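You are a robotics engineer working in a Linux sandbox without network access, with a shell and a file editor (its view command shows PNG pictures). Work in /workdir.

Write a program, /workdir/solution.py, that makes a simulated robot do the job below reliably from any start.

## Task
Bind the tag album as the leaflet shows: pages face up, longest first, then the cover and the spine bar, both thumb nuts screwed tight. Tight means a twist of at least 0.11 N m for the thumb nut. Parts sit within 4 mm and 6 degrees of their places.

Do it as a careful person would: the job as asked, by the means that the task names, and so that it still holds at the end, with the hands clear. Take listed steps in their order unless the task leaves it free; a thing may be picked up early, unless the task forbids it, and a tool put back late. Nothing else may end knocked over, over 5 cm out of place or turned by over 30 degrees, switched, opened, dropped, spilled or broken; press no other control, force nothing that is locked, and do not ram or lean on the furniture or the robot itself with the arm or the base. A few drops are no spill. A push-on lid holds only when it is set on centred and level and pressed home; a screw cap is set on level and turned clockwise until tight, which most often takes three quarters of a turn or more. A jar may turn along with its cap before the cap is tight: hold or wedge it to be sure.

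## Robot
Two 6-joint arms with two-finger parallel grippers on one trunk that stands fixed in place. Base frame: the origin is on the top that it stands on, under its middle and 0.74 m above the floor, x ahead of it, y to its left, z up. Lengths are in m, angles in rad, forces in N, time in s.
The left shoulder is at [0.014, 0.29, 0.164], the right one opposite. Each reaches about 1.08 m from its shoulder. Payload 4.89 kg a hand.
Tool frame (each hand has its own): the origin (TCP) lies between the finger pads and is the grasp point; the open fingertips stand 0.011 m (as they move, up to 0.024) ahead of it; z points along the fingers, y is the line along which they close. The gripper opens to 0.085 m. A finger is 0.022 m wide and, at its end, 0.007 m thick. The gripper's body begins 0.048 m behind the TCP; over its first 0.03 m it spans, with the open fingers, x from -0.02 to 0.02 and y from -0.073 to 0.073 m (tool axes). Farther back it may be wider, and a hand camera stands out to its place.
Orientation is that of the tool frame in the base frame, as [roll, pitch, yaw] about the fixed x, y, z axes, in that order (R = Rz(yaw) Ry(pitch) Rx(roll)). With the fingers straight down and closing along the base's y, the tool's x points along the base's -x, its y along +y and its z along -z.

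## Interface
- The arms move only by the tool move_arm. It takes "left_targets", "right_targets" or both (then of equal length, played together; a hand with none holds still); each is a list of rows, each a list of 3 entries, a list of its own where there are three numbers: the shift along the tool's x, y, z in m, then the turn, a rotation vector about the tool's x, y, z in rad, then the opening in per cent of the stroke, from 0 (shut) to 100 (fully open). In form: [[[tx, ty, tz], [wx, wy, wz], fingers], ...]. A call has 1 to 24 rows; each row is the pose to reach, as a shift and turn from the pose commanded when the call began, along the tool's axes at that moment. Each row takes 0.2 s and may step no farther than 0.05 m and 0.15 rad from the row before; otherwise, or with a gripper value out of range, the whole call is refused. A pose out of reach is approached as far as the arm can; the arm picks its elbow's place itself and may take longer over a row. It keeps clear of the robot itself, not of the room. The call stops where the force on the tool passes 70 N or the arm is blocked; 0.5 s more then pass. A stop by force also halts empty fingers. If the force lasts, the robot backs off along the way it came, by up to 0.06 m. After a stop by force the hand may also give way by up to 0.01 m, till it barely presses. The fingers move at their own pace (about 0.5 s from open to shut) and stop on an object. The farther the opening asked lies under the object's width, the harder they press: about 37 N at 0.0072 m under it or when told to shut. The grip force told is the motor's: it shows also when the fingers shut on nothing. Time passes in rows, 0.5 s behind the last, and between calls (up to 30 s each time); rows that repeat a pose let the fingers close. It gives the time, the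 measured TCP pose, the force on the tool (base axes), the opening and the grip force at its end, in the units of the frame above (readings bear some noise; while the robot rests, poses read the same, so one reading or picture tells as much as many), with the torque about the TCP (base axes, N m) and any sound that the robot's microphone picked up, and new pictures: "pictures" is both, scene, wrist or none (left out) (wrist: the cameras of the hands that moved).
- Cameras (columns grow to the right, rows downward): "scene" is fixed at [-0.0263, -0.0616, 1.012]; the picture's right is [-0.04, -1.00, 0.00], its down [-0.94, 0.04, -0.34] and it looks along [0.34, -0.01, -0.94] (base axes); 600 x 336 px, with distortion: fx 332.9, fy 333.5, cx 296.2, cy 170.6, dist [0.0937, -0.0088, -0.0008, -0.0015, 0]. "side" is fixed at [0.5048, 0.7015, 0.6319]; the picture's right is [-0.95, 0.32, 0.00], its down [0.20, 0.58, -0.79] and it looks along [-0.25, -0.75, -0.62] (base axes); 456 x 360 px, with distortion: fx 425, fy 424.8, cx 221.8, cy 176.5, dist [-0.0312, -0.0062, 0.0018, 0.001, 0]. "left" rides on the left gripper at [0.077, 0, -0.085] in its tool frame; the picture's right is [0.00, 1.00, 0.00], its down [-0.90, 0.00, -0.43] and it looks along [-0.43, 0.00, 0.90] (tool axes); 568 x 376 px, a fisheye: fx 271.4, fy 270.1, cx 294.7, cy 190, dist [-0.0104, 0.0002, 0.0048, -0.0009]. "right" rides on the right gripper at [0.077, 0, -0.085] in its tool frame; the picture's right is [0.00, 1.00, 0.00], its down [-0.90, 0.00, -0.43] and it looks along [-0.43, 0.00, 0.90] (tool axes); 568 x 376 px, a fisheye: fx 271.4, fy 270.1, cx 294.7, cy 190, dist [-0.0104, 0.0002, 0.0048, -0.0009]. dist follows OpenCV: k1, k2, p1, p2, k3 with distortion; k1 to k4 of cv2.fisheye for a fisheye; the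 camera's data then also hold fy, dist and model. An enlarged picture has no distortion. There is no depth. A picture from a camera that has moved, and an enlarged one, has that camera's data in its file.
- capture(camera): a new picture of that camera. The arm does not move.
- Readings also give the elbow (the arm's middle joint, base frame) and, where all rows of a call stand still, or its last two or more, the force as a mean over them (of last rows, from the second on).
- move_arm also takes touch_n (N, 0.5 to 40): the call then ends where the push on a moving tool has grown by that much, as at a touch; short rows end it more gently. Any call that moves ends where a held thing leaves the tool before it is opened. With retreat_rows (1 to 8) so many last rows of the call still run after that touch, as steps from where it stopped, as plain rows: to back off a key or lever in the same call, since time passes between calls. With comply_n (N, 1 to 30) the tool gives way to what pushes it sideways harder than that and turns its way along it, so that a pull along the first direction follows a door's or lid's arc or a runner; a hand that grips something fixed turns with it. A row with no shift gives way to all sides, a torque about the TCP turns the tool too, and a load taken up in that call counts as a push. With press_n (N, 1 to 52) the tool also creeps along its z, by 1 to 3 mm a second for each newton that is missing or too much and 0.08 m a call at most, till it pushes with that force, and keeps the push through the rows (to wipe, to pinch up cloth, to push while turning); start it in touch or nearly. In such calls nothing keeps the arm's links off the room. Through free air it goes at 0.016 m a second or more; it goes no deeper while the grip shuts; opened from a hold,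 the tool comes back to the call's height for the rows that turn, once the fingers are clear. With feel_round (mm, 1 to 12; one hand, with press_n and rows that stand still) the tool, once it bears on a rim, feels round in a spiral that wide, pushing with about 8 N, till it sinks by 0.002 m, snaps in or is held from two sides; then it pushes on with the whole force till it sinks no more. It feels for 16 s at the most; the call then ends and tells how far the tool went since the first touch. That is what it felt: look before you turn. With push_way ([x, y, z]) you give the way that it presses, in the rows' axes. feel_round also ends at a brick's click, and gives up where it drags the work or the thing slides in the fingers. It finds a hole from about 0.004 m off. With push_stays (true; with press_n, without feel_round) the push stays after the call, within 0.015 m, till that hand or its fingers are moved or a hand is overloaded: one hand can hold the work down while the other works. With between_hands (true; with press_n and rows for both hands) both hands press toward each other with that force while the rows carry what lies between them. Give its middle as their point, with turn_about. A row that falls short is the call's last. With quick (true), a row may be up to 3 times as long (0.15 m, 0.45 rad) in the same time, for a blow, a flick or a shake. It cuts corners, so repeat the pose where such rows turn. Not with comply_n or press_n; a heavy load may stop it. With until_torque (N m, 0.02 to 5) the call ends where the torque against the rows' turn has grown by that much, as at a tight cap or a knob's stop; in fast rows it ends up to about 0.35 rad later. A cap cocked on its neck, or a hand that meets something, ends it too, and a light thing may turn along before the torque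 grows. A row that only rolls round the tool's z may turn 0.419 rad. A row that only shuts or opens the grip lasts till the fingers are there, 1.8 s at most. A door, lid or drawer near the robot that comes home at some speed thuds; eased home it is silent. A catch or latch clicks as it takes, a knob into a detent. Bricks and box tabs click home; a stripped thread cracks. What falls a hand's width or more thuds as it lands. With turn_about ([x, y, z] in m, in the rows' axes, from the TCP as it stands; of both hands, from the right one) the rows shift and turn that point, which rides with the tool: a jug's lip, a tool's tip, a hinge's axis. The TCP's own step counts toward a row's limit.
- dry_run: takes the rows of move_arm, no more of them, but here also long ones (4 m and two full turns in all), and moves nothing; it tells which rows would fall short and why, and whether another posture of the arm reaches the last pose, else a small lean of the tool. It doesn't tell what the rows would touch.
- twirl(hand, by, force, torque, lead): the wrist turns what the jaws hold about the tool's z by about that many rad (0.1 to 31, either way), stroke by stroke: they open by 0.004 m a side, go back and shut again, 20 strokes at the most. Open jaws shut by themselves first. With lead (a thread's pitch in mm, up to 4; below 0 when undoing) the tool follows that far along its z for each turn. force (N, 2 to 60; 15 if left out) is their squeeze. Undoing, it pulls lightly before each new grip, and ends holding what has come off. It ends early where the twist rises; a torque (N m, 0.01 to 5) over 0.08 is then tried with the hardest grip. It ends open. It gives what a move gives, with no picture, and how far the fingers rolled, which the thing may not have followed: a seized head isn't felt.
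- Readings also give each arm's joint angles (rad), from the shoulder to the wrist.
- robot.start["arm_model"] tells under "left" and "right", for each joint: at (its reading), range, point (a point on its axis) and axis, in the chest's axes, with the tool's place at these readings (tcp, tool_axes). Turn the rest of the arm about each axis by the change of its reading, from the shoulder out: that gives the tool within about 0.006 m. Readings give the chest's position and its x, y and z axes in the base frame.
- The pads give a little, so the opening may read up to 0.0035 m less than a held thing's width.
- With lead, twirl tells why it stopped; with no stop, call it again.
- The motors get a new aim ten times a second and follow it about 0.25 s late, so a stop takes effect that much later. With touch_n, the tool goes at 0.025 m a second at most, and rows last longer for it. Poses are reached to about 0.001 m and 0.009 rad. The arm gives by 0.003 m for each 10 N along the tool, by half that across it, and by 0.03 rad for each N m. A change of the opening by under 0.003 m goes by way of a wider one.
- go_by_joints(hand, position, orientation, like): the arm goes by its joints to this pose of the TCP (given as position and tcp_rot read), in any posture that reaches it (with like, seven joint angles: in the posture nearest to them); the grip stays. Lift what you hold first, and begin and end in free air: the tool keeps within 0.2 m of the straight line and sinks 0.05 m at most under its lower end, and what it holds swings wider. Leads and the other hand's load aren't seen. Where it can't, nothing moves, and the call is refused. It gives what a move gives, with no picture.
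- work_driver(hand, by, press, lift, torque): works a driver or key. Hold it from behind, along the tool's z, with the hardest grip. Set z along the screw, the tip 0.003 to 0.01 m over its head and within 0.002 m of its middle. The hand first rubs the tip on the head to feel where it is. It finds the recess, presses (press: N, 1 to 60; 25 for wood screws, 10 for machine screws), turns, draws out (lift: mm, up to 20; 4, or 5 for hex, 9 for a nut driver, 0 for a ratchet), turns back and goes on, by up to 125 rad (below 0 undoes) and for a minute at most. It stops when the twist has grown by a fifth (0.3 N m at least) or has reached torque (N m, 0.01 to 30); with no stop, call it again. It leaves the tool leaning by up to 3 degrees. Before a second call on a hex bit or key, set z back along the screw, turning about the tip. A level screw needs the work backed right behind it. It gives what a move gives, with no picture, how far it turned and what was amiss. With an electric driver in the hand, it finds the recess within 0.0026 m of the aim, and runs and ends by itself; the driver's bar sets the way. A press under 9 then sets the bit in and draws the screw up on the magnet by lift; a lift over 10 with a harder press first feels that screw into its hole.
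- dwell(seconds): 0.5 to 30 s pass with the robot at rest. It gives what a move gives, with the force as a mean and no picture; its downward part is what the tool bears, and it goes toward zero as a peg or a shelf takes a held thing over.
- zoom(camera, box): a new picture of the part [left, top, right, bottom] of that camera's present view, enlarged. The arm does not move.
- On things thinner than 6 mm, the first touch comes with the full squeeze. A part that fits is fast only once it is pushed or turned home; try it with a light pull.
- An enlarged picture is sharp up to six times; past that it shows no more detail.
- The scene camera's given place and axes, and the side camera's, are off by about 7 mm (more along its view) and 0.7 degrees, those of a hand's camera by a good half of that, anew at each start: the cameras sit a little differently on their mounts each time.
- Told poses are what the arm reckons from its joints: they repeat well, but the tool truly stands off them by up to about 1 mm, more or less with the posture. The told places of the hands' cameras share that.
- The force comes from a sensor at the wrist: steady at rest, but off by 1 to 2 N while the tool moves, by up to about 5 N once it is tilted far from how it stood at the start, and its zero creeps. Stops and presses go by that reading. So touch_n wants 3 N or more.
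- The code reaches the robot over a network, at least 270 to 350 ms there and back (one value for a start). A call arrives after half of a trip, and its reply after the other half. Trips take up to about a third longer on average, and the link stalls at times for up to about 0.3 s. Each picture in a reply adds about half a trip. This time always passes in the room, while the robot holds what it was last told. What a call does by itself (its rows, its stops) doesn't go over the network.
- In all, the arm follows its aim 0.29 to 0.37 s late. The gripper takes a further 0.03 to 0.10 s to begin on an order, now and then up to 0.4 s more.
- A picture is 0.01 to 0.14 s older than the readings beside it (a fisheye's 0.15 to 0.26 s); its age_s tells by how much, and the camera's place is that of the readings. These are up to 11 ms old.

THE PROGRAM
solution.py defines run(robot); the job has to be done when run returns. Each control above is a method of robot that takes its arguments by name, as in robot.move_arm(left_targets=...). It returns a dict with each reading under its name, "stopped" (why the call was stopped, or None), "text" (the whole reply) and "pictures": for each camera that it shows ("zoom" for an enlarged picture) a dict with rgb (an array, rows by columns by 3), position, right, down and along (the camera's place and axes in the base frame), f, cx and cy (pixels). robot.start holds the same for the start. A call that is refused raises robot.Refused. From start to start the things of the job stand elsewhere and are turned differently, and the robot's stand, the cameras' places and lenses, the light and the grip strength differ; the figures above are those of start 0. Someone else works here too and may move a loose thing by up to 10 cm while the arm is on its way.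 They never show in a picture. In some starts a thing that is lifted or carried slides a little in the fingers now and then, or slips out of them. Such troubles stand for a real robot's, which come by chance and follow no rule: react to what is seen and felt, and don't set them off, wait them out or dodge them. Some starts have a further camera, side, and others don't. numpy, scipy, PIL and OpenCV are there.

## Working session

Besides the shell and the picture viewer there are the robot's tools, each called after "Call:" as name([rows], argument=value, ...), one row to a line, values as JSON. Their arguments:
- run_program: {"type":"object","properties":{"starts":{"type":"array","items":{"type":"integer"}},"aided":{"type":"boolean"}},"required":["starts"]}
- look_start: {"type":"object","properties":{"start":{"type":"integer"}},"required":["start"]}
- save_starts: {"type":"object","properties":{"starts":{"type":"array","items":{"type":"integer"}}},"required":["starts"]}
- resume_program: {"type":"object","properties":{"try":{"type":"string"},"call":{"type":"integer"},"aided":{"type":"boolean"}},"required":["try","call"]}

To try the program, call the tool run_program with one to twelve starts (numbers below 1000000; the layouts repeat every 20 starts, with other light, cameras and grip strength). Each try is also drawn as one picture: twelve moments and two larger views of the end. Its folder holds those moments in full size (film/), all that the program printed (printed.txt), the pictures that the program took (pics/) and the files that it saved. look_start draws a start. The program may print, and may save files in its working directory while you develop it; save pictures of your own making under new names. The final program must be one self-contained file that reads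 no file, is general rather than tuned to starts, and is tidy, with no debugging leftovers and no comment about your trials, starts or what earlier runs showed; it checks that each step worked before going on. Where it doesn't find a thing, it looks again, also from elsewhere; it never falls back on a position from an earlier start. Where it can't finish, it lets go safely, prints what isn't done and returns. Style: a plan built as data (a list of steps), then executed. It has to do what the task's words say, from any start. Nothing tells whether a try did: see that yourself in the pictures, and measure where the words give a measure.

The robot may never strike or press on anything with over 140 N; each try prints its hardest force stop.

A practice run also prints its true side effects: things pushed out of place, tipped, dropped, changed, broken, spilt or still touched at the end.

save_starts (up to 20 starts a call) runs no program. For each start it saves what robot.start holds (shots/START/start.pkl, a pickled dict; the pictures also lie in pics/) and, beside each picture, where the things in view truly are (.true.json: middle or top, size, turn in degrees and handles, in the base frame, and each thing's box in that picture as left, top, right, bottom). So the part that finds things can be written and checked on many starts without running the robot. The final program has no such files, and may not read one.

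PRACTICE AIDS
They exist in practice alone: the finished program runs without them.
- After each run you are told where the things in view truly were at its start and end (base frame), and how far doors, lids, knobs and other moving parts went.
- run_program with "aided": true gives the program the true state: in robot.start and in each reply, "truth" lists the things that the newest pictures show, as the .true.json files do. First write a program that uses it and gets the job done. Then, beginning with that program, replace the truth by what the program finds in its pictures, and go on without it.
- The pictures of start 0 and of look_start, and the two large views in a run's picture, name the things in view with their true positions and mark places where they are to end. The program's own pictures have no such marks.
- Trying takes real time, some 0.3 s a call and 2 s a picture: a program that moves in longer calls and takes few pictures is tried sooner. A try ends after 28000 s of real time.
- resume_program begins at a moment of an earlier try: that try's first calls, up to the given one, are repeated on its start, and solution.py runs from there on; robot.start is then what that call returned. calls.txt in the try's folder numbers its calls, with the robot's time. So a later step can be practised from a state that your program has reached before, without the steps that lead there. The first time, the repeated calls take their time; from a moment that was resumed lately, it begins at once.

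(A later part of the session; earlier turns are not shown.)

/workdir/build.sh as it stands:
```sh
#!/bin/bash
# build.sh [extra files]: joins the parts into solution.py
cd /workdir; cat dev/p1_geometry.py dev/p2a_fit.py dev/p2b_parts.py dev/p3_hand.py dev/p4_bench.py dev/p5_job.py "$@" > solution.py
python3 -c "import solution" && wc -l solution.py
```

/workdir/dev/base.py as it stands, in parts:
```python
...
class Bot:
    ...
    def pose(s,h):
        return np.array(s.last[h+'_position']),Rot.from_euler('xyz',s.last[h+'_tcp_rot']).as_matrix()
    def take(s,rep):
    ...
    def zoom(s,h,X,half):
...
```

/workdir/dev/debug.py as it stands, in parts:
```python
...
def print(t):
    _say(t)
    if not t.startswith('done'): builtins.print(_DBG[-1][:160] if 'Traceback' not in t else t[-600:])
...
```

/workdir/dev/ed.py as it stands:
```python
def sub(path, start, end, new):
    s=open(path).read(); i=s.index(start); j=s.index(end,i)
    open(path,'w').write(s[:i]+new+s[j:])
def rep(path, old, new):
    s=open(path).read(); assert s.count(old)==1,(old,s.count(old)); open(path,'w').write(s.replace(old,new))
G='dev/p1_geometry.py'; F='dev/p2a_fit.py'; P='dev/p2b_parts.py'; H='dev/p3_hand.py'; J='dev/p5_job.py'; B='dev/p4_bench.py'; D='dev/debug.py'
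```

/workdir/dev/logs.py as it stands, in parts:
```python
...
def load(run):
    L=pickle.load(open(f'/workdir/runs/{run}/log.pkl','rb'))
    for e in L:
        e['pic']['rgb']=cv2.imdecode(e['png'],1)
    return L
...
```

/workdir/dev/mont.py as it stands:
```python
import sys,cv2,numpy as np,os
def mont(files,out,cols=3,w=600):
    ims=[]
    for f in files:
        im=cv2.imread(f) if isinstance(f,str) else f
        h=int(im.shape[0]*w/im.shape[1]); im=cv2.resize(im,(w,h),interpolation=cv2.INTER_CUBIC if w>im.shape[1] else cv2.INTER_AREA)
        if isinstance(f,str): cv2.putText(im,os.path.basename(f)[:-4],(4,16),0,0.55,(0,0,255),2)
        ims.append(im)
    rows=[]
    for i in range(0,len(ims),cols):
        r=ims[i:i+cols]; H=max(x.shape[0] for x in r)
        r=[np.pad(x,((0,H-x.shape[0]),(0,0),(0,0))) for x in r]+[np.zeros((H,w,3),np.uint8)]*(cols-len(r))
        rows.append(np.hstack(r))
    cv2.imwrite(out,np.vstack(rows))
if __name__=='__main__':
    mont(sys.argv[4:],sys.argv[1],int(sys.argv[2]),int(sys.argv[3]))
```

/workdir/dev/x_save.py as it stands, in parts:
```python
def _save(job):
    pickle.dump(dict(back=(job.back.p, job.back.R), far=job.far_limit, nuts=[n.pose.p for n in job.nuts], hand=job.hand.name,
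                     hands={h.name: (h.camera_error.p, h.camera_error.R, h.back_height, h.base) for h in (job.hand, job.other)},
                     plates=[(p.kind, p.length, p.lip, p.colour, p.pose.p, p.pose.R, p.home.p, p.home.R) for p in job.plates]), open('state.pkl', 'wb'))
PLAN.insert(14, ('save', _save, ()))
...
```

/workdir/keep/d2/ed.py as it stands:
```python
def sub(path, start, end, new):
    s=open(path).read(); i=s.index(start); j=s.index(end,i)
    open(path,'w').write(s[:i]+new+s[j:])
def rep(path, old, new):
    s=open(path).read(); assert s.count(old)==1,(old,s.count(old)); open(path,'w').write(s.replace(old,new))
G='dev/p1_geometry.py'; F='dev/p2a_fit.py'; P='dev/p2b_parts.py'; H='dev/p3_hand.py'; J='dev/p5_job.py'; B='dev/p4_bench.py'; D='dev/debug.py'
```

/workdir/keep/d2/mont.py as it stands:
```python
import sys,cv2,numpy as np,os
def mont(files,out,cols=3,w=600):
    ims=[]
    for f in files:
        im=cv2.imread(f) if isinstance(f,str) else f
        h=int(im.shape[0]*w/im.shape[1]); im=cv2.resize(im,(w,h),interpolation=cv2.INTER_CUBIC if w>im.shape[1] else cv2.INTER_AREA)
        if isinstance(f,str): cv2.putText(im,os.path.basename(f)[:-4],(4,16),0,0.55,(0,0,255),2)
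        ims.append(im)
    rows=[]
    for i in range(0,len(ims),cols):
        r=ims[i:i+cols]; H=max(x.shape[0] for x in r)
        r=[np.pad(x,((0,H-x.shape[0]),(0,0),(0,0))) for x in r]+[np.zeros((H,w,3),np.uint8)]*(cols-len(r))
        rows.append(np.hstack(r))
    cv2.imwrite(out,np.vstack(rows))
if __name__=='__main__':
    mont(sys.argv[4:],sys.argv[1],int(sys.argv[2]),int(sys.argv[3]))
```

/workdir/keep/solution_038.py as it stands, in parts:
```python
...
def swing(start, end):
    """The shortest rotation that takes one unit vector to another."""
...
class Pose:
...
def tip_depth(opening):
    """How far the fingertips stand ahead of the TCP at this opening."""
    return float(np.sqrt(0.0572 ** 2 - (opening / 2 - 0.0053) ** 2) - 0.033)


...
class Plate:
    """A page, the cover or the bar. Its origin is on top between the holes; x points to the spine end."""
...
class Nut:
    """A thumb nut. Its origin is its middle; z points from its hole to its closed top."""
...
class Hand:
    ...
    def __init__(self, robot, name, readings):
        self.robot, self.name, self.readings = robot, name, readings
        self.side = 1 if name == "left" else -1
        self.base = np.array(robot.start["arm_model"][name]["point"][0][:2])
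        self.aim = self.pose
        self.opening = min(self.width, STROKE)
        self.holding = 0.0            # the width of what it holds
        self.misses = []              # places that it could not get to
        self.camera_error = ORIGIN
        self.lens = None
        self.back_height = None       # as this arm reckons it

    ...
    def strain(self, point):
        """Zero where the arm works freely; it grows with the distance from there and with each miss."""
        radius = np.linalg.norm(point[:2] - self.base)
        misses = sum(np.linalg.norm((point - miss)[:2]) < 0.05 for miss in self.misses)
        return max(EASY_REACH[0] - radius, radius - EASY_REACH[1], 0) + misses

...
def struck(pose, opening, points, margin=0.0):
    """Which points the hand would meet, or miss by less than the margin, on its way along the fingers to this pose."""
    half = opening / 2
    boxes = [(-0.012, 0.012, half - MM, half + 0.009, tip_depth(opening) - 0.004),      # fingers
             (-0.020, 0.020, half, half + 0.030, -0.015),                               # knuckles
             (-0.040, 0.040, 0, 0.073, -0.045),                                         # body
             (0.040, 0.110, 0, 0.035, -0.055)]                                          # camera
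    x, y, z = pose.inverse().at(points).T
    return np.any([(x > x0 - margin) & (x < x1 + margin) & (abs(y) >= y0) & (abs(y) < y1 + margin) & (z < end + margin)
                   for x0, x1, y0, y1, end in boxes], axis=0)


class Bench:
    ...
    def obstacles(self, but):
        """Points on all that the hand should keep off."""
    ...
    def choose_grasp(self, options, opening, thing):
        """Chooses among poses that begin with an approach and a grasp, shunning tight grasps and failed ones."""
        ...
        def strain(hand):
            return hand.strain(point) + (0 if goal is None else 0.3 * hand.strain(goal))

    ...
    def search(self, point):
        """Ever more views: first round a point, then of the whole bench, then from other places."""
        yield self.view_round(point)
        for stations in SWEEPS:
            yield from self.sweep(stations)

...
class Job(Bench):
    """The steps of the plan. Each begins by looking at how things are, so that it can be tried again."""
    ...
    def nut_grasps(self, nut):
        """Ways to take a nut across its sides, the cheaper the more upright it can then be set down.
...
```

View /tmp/m.png

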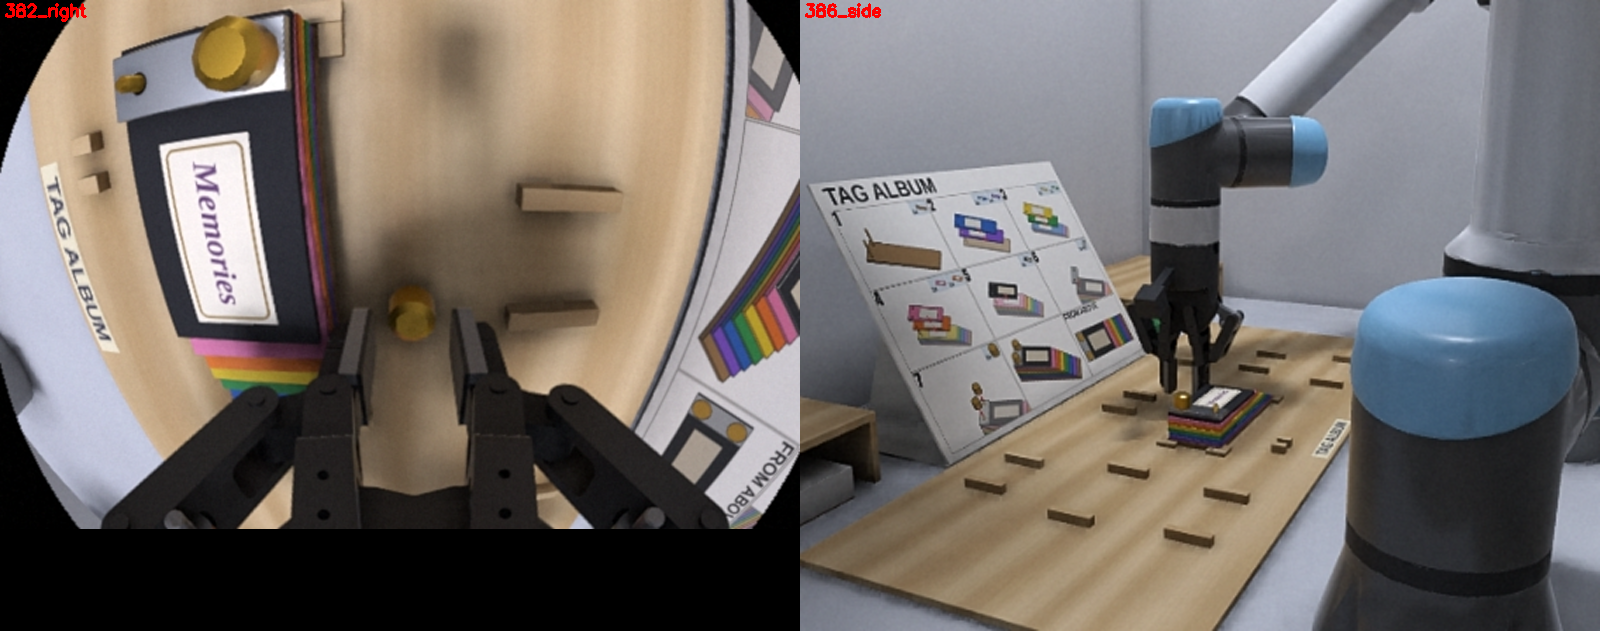

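```bash
cd /workdir && cat > solution.py <<'EOF'
import numpy as np
def run(robot):
    robot.move_arm(right_targets=[[[0,0,-0.04],[0,0,0],32.9],[[0,0,-0.08],[0,0,0],32.9],[[0,0,-0.12],[0,0,0],32.9]], pictures="none")
    r = robot.capture(camera="side"); p = r["pictures"]["side"]
    tcp = np.array([0.3822, 0.0742, 0.1677+0.015]) - p["position"]
    u = p["cx"] + p["f"] * (tcp @ p["right"]) / (tcp @ p["along"]); v = p["cy"] + p["f"] * (tcp @ p["down"]) / (tcp @ p["along"])
    z = robot.zoom(camera="side", box=[int(u-38), int(v-30), int(u+38), int(v+30)])
    print(z["text"][:900])
EOF
```

```text
(no output)
```

Call:
resume_program(try="038_start11303", call=335)

```text
start 11303: the program ran to its end; ended at 644 s after 3 calls; force stops 0; side effects: none; picture: runs/040_start11303/film.png
truly, at the start (base frame, m): album page middle [0.255, -0.12, 0.019], turned -90.0 degrees; album page middle [0.355, 0.31, 0.019], turned -90.0 degrees; album page middle [0.455, -0.12, 0.019], turned -90.0 degrees; album page middle [0.255, 0.31, 0.019], turned -90.0 degrees; album page middle [0.355, -0.12, 0.019], turned -90.0 degrees; album page middle [0.455, 0.31, 0.019], turned -90.0 degrees; album cover middle [0.44, 0.095, 0.019], turned -90.0 degrees; spine bar middle [0.245, 0.145, 0.019], turned 0.0 degrees; thumb nut middle [0.382, 0.074, 0.015], turned -52.0 degrees; thumb nut middle [0.166, 0.039, 0.007], turned 175.0 degrees; tag album leaflet middle [0.62, 0.095, 0.133], turned -90.0 degrees; green paper pad middle [0.635, -0.25, 0.008], turned -90.0 degrees; orange paper pad middle [0.635, -0.42, 0.013], turned -89.0 degrees; tag album board middle [0.355, 0.095, 0.009], turned -90.0 degrees; album back middle [0.325, 0.095, 0.031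], turned -90.0 degrees; white paper pad middle [0.635, 0.44, 0.015], turned -91.0 degrees
truly, at the end (base frame, m): album page middle [0.324, 0.099, 0.016], turned -90.0 degrees; album page middle [0.324, 0.104, 0.02], turned -90.0 degrees; album page middle [0.325, 0.11, 0.024], turned -90.0 degrees; album page middle [0.325, 0.115, 0.028], turned -90.0 degrees; album page middle [0.326, 0.12, 0.032], turned -89.0 degrees; album page middle [0.325, 0.125, 0.036], turned -89.0 degrees; album cover middle [0.325, 0.13, 0.04], turned -90.0 degrees; spine bar middle [0.325, 0.167, 0.044], turned -90.0 degrees; thumb nut middle [0.382, 0.074, 0.015], turned -52.0 degrees; thumb nut middle [0.343, 0.168, 0.053], turned 145.0 degrees; tag album board middle [0.355, 0.095, 0.009], turned -90.0 degrees; album back middle [0.325, 0.095, 0.031], turned -90.0 degrees; tag album leaflet middle [0.62, 0.095, 0.133], turned -90.0 degrees; green paper pad middle [0.635, -0.25, 0.008], turned -90.0 degrees
5.98 times; it has an f, cx and cy of its own
```

```bash
cd /workdir && cp keep/solution_038.py solution.py; D=runs/$(ls runs | tail -1); ls $D/pics; python3 dev/mont.py /tmp/m.png 1 1100 $D/pics/*zoom.png
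```

```text
384_side.json
384_side.png
385_zoom.json
385_zoom.png
```

View /tmp/m.png

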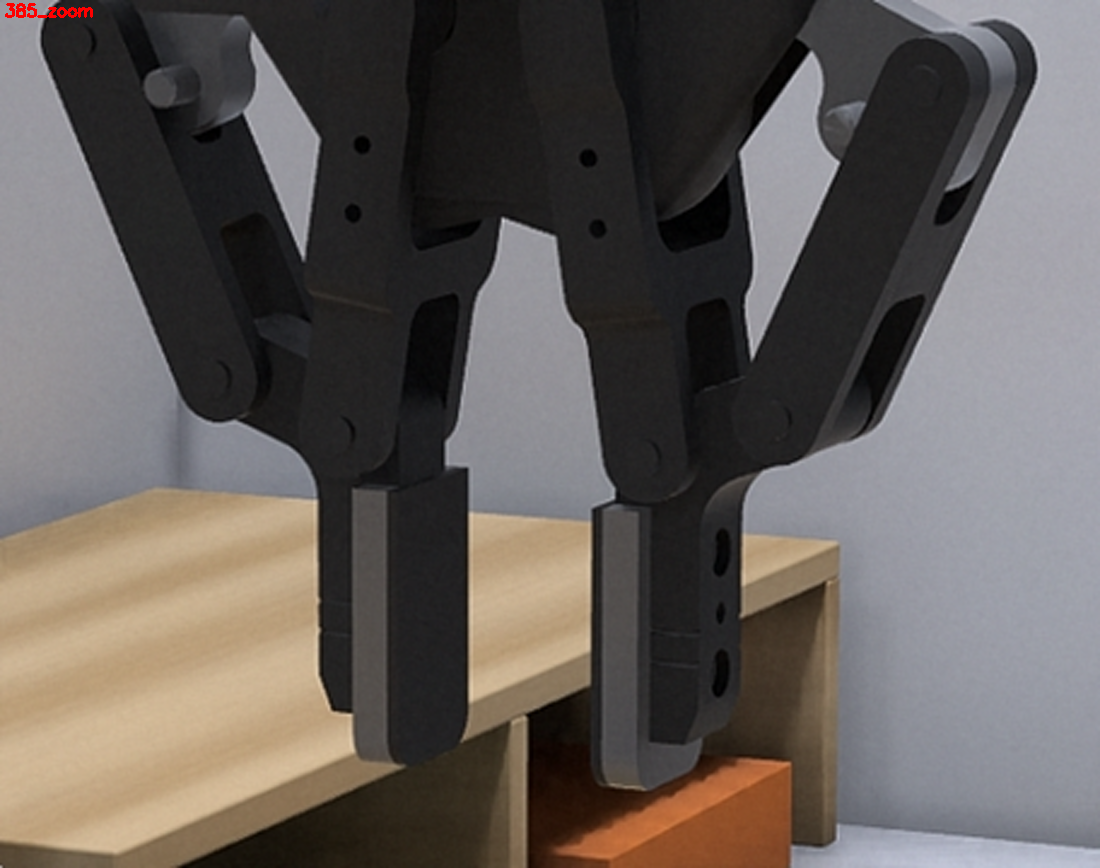

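```bash
cd /workdir && python3 - <<'EOF'
exec(open('dev/ed.py').read())
rep(B,'''             (-0.020, 0.020, half, half + 0.030, -0.015),                               # knuckles
''','''             (-0.008, 0.008, half, half + 0.015, tip_depth(opening) - 0.009),           # their backs
             (-0.020, 0.020, half, half + 0.030, -0.015),                               # knuckles
''')
EOF
./build.sh && cp solution.py /tmp/solD.py
cat > /tmp/t11.py <<'EOF'
import pickle,glob,numpy as np,re
def mod(path):
    import types,sys
    m=types.ModuleType(path); sys.modules[path]=m; exec(compile(open(path).read(),path,'exec'),m.__dict__); return m
M=[mod('/workdir/keep/solution_038.py'),mod('/tmp/solD.py')]
def job(m,S,hand):
    class R:
        start={'arm_model':{n:{'point':[list(S['hands'][n][3])+[0]]} for n in('left','right')}}
        def dry_run(s,**k): return {'text':''}
    for n in ('left','right'):
        R.start.update({n+'_position':[0.3,0.1,0.095],n+'_tcp_rot':[np.pi,0,np.pi/2],n+'_width':0.085})
    j=m.Job(R()); j.back=m.Pose(*S['back']); j.far_limit=S['far']; j.stacked=8
    j.plates=[m.Plate(k,l,lip,c,m.Pose(p,Rr),m.Pose(hp,hR)) for k,l,lip,c,p,Rr,hp,hR in S['plates']]
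    if hand=='left': j.hand,j.other=j.other,j.hand
    return j
def choice(m,S,p,axis):
    out=[]
    for hand in ('right','left'):
        j=job(m,S,hand)
        if j.hand.strain(p)>j.other.strain(p)+0.05: out.append(None); continue
        nut=m.Nut(m.Pose(np.array(p),m.swing(m.UP,np.array(axis,float)))); j.nuts=[nut]
        ps=j.choose_grasp(j.nut_grasps(nut),m.NUT_OPENING,nut)
        out.append(ps and (round(np.degrees(ps[-1].heading)),round(np.degrees(ps[-1].tilt)),bool(M[1].struck(ps[-1],m.NUT_OPENING,j.obstacles(nut)).any())))
    return out
for f in sorted(glob.glob('/workdir/runs/036*/state.pkl')):
    S=pickle.load(open(f,'rb')); seen=set()
    for l in open(f.replace('state.pkl','dbg.txt')):
        g=re.search(r'thing \[(.*?)\] hd (\S+) tilt (\S+)',l)
        if g and float(g.group(1).split()[2])<16.5 and g.group(1) not in seen:
            p=np.array(list(map(float,g.group(1).split())))/1000; t=float(g.group(3))
            if 60<t<120:
                for h in range(0,360,60):
                    ax=[np.cos(np.radians(h)),np.sin(np.radians(h)),0]; a,b=(choice(m,S,p,ax) for m in M)
                    print(f[14:28],p,h,a,'' if a==b else b)
S=pickle.load(open('/workdir/runs/036_start10010/state.pkl','rb'))
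for x in (0.364,0.37,0.376,0.382,0.388,0.394,0.40):
    a,b=(choice(m,S,np.array([x,0.074,0.015]),[0,0,1]) for m in M); print(x,a,b)
EOF
python3 /tmp/t11.py
```

```text
1668 solution.py
036_start10010 [0.182  0.1752 0.0082] 0 [(0, 160, False), None] 
036_start10010 [0.182  0.1752 0.0082] 60 [(-165, 155, False), None] 
036_start10010 [0.182  0.1752 0.0082] 120 [(165, 155, False), None] 
036_start10010 [0.182  0.1752 0.0082] 180 [(180, 155, False), None] 
036_start10010 [0.182  0.1752 0.0082] 240 [(-165, 155, False), None] 
036_start10010 [0.182  0.1752 0.0082] 300 [(165, 155, False), None] 
036_start10015 [0.1322 0.1765 0.0089] 0 [(0, 160, False), None] 
036_start10015 [0.1322 0.1765 0.0089] 60 [(-150, 155, False), None] 
036_start10015 [0.1322 0.1765 0.0089] 120 [(165, 155, False), None] 
036_start10015 [0.1322 0.1765 0.0089] 180 [(180, 155, False), None] 
036_start10015 [0.1322 0.1765 0.0089] 240 [(-150, 155, False), None] 
036_start10015 [0.1322 0.1765 0.0089] 300 [(165, 155, False), None] 
036_start10135 [0.1319 0.1761 0.0085] 0 [(0, 160, False), None] 
036_start10135 [0.1319 0.1761 0.0085] 60 [(-165, 155, False), None] 
036_start10135 [0.1319 0.1761 0.0085] 120 [(165, 155, False), None] 
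036_start10135 [0.1319 0.1761 0.0085] 180 [(180, 155, False), None] 
036_start10135 [0.1319 0.1761 0.0085] 240 [(-165, 155, False), None] 
036_start10135 [0.1319 0.1761 0.0085] 300 [(165, 155, False), None] 
036_start10375 [0.1325 0.177  0.009 ] 0 [(0, 160, False), None] 
036_start10375 [0.1325 0.177  0.009 ] 60 [(-165, 155, False), None] 
036_start10375 [0.1325 0.177  0.009 ] 120 [(165, 155, False), None] 
036_start10375 [0.1325 0.177  0.009 ] 180 [(180, 155, False), None] 
036_start10375 [0.1325 0.177  0.009 ] 240 [(-165, 155, False), None] 
036_start10375 [0.1325 0.177  0.009 ] 300 [(165, 155, False), None] 
0.364 [(180, 140, False), (180, 140, False)] [(180, 140, False), (180, 140, False)]
0.37 [(180, 180, False), (0, 180, False)] [(180, 180, False), (0, 180, False)]
0.376 [(165, 180, False), (15, 180, False)] [(165, 180, False), (15, 180, False)]
0.382 [(90, 180, True), (90, 180, True)] [(150, 180, False), (30, 180, False)]
0.388 [(90, 180, False), (90, 180, False)] [(90, 180, False), (90, 180, False)]
0.394 [(150, 180, False), (30, 180, False)] [(150, 180, False), (30, 180, False)]
0.4 [(150, 180, False), (150, 180, False)] [(150, 180, False), (150, 180, False)]
```

```bash
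cd /workdir && ./build.sh && awk 'length>120' solution.py; mkdir -p keep/d9 && cp dev/p*.py keep/d9/ && cp solution.py keep/solution_041.py && md5sum solution.py; diff keep/solution_038.py solution.py
```

```text
1668 solution.py
45969ccc6b4eb676a6afd74c4dfaca55  solution.py
850a851
>              (-0.008, 0.008, half, half + 0.015, tip_depth(opening) - 0.009),           # their backs
```

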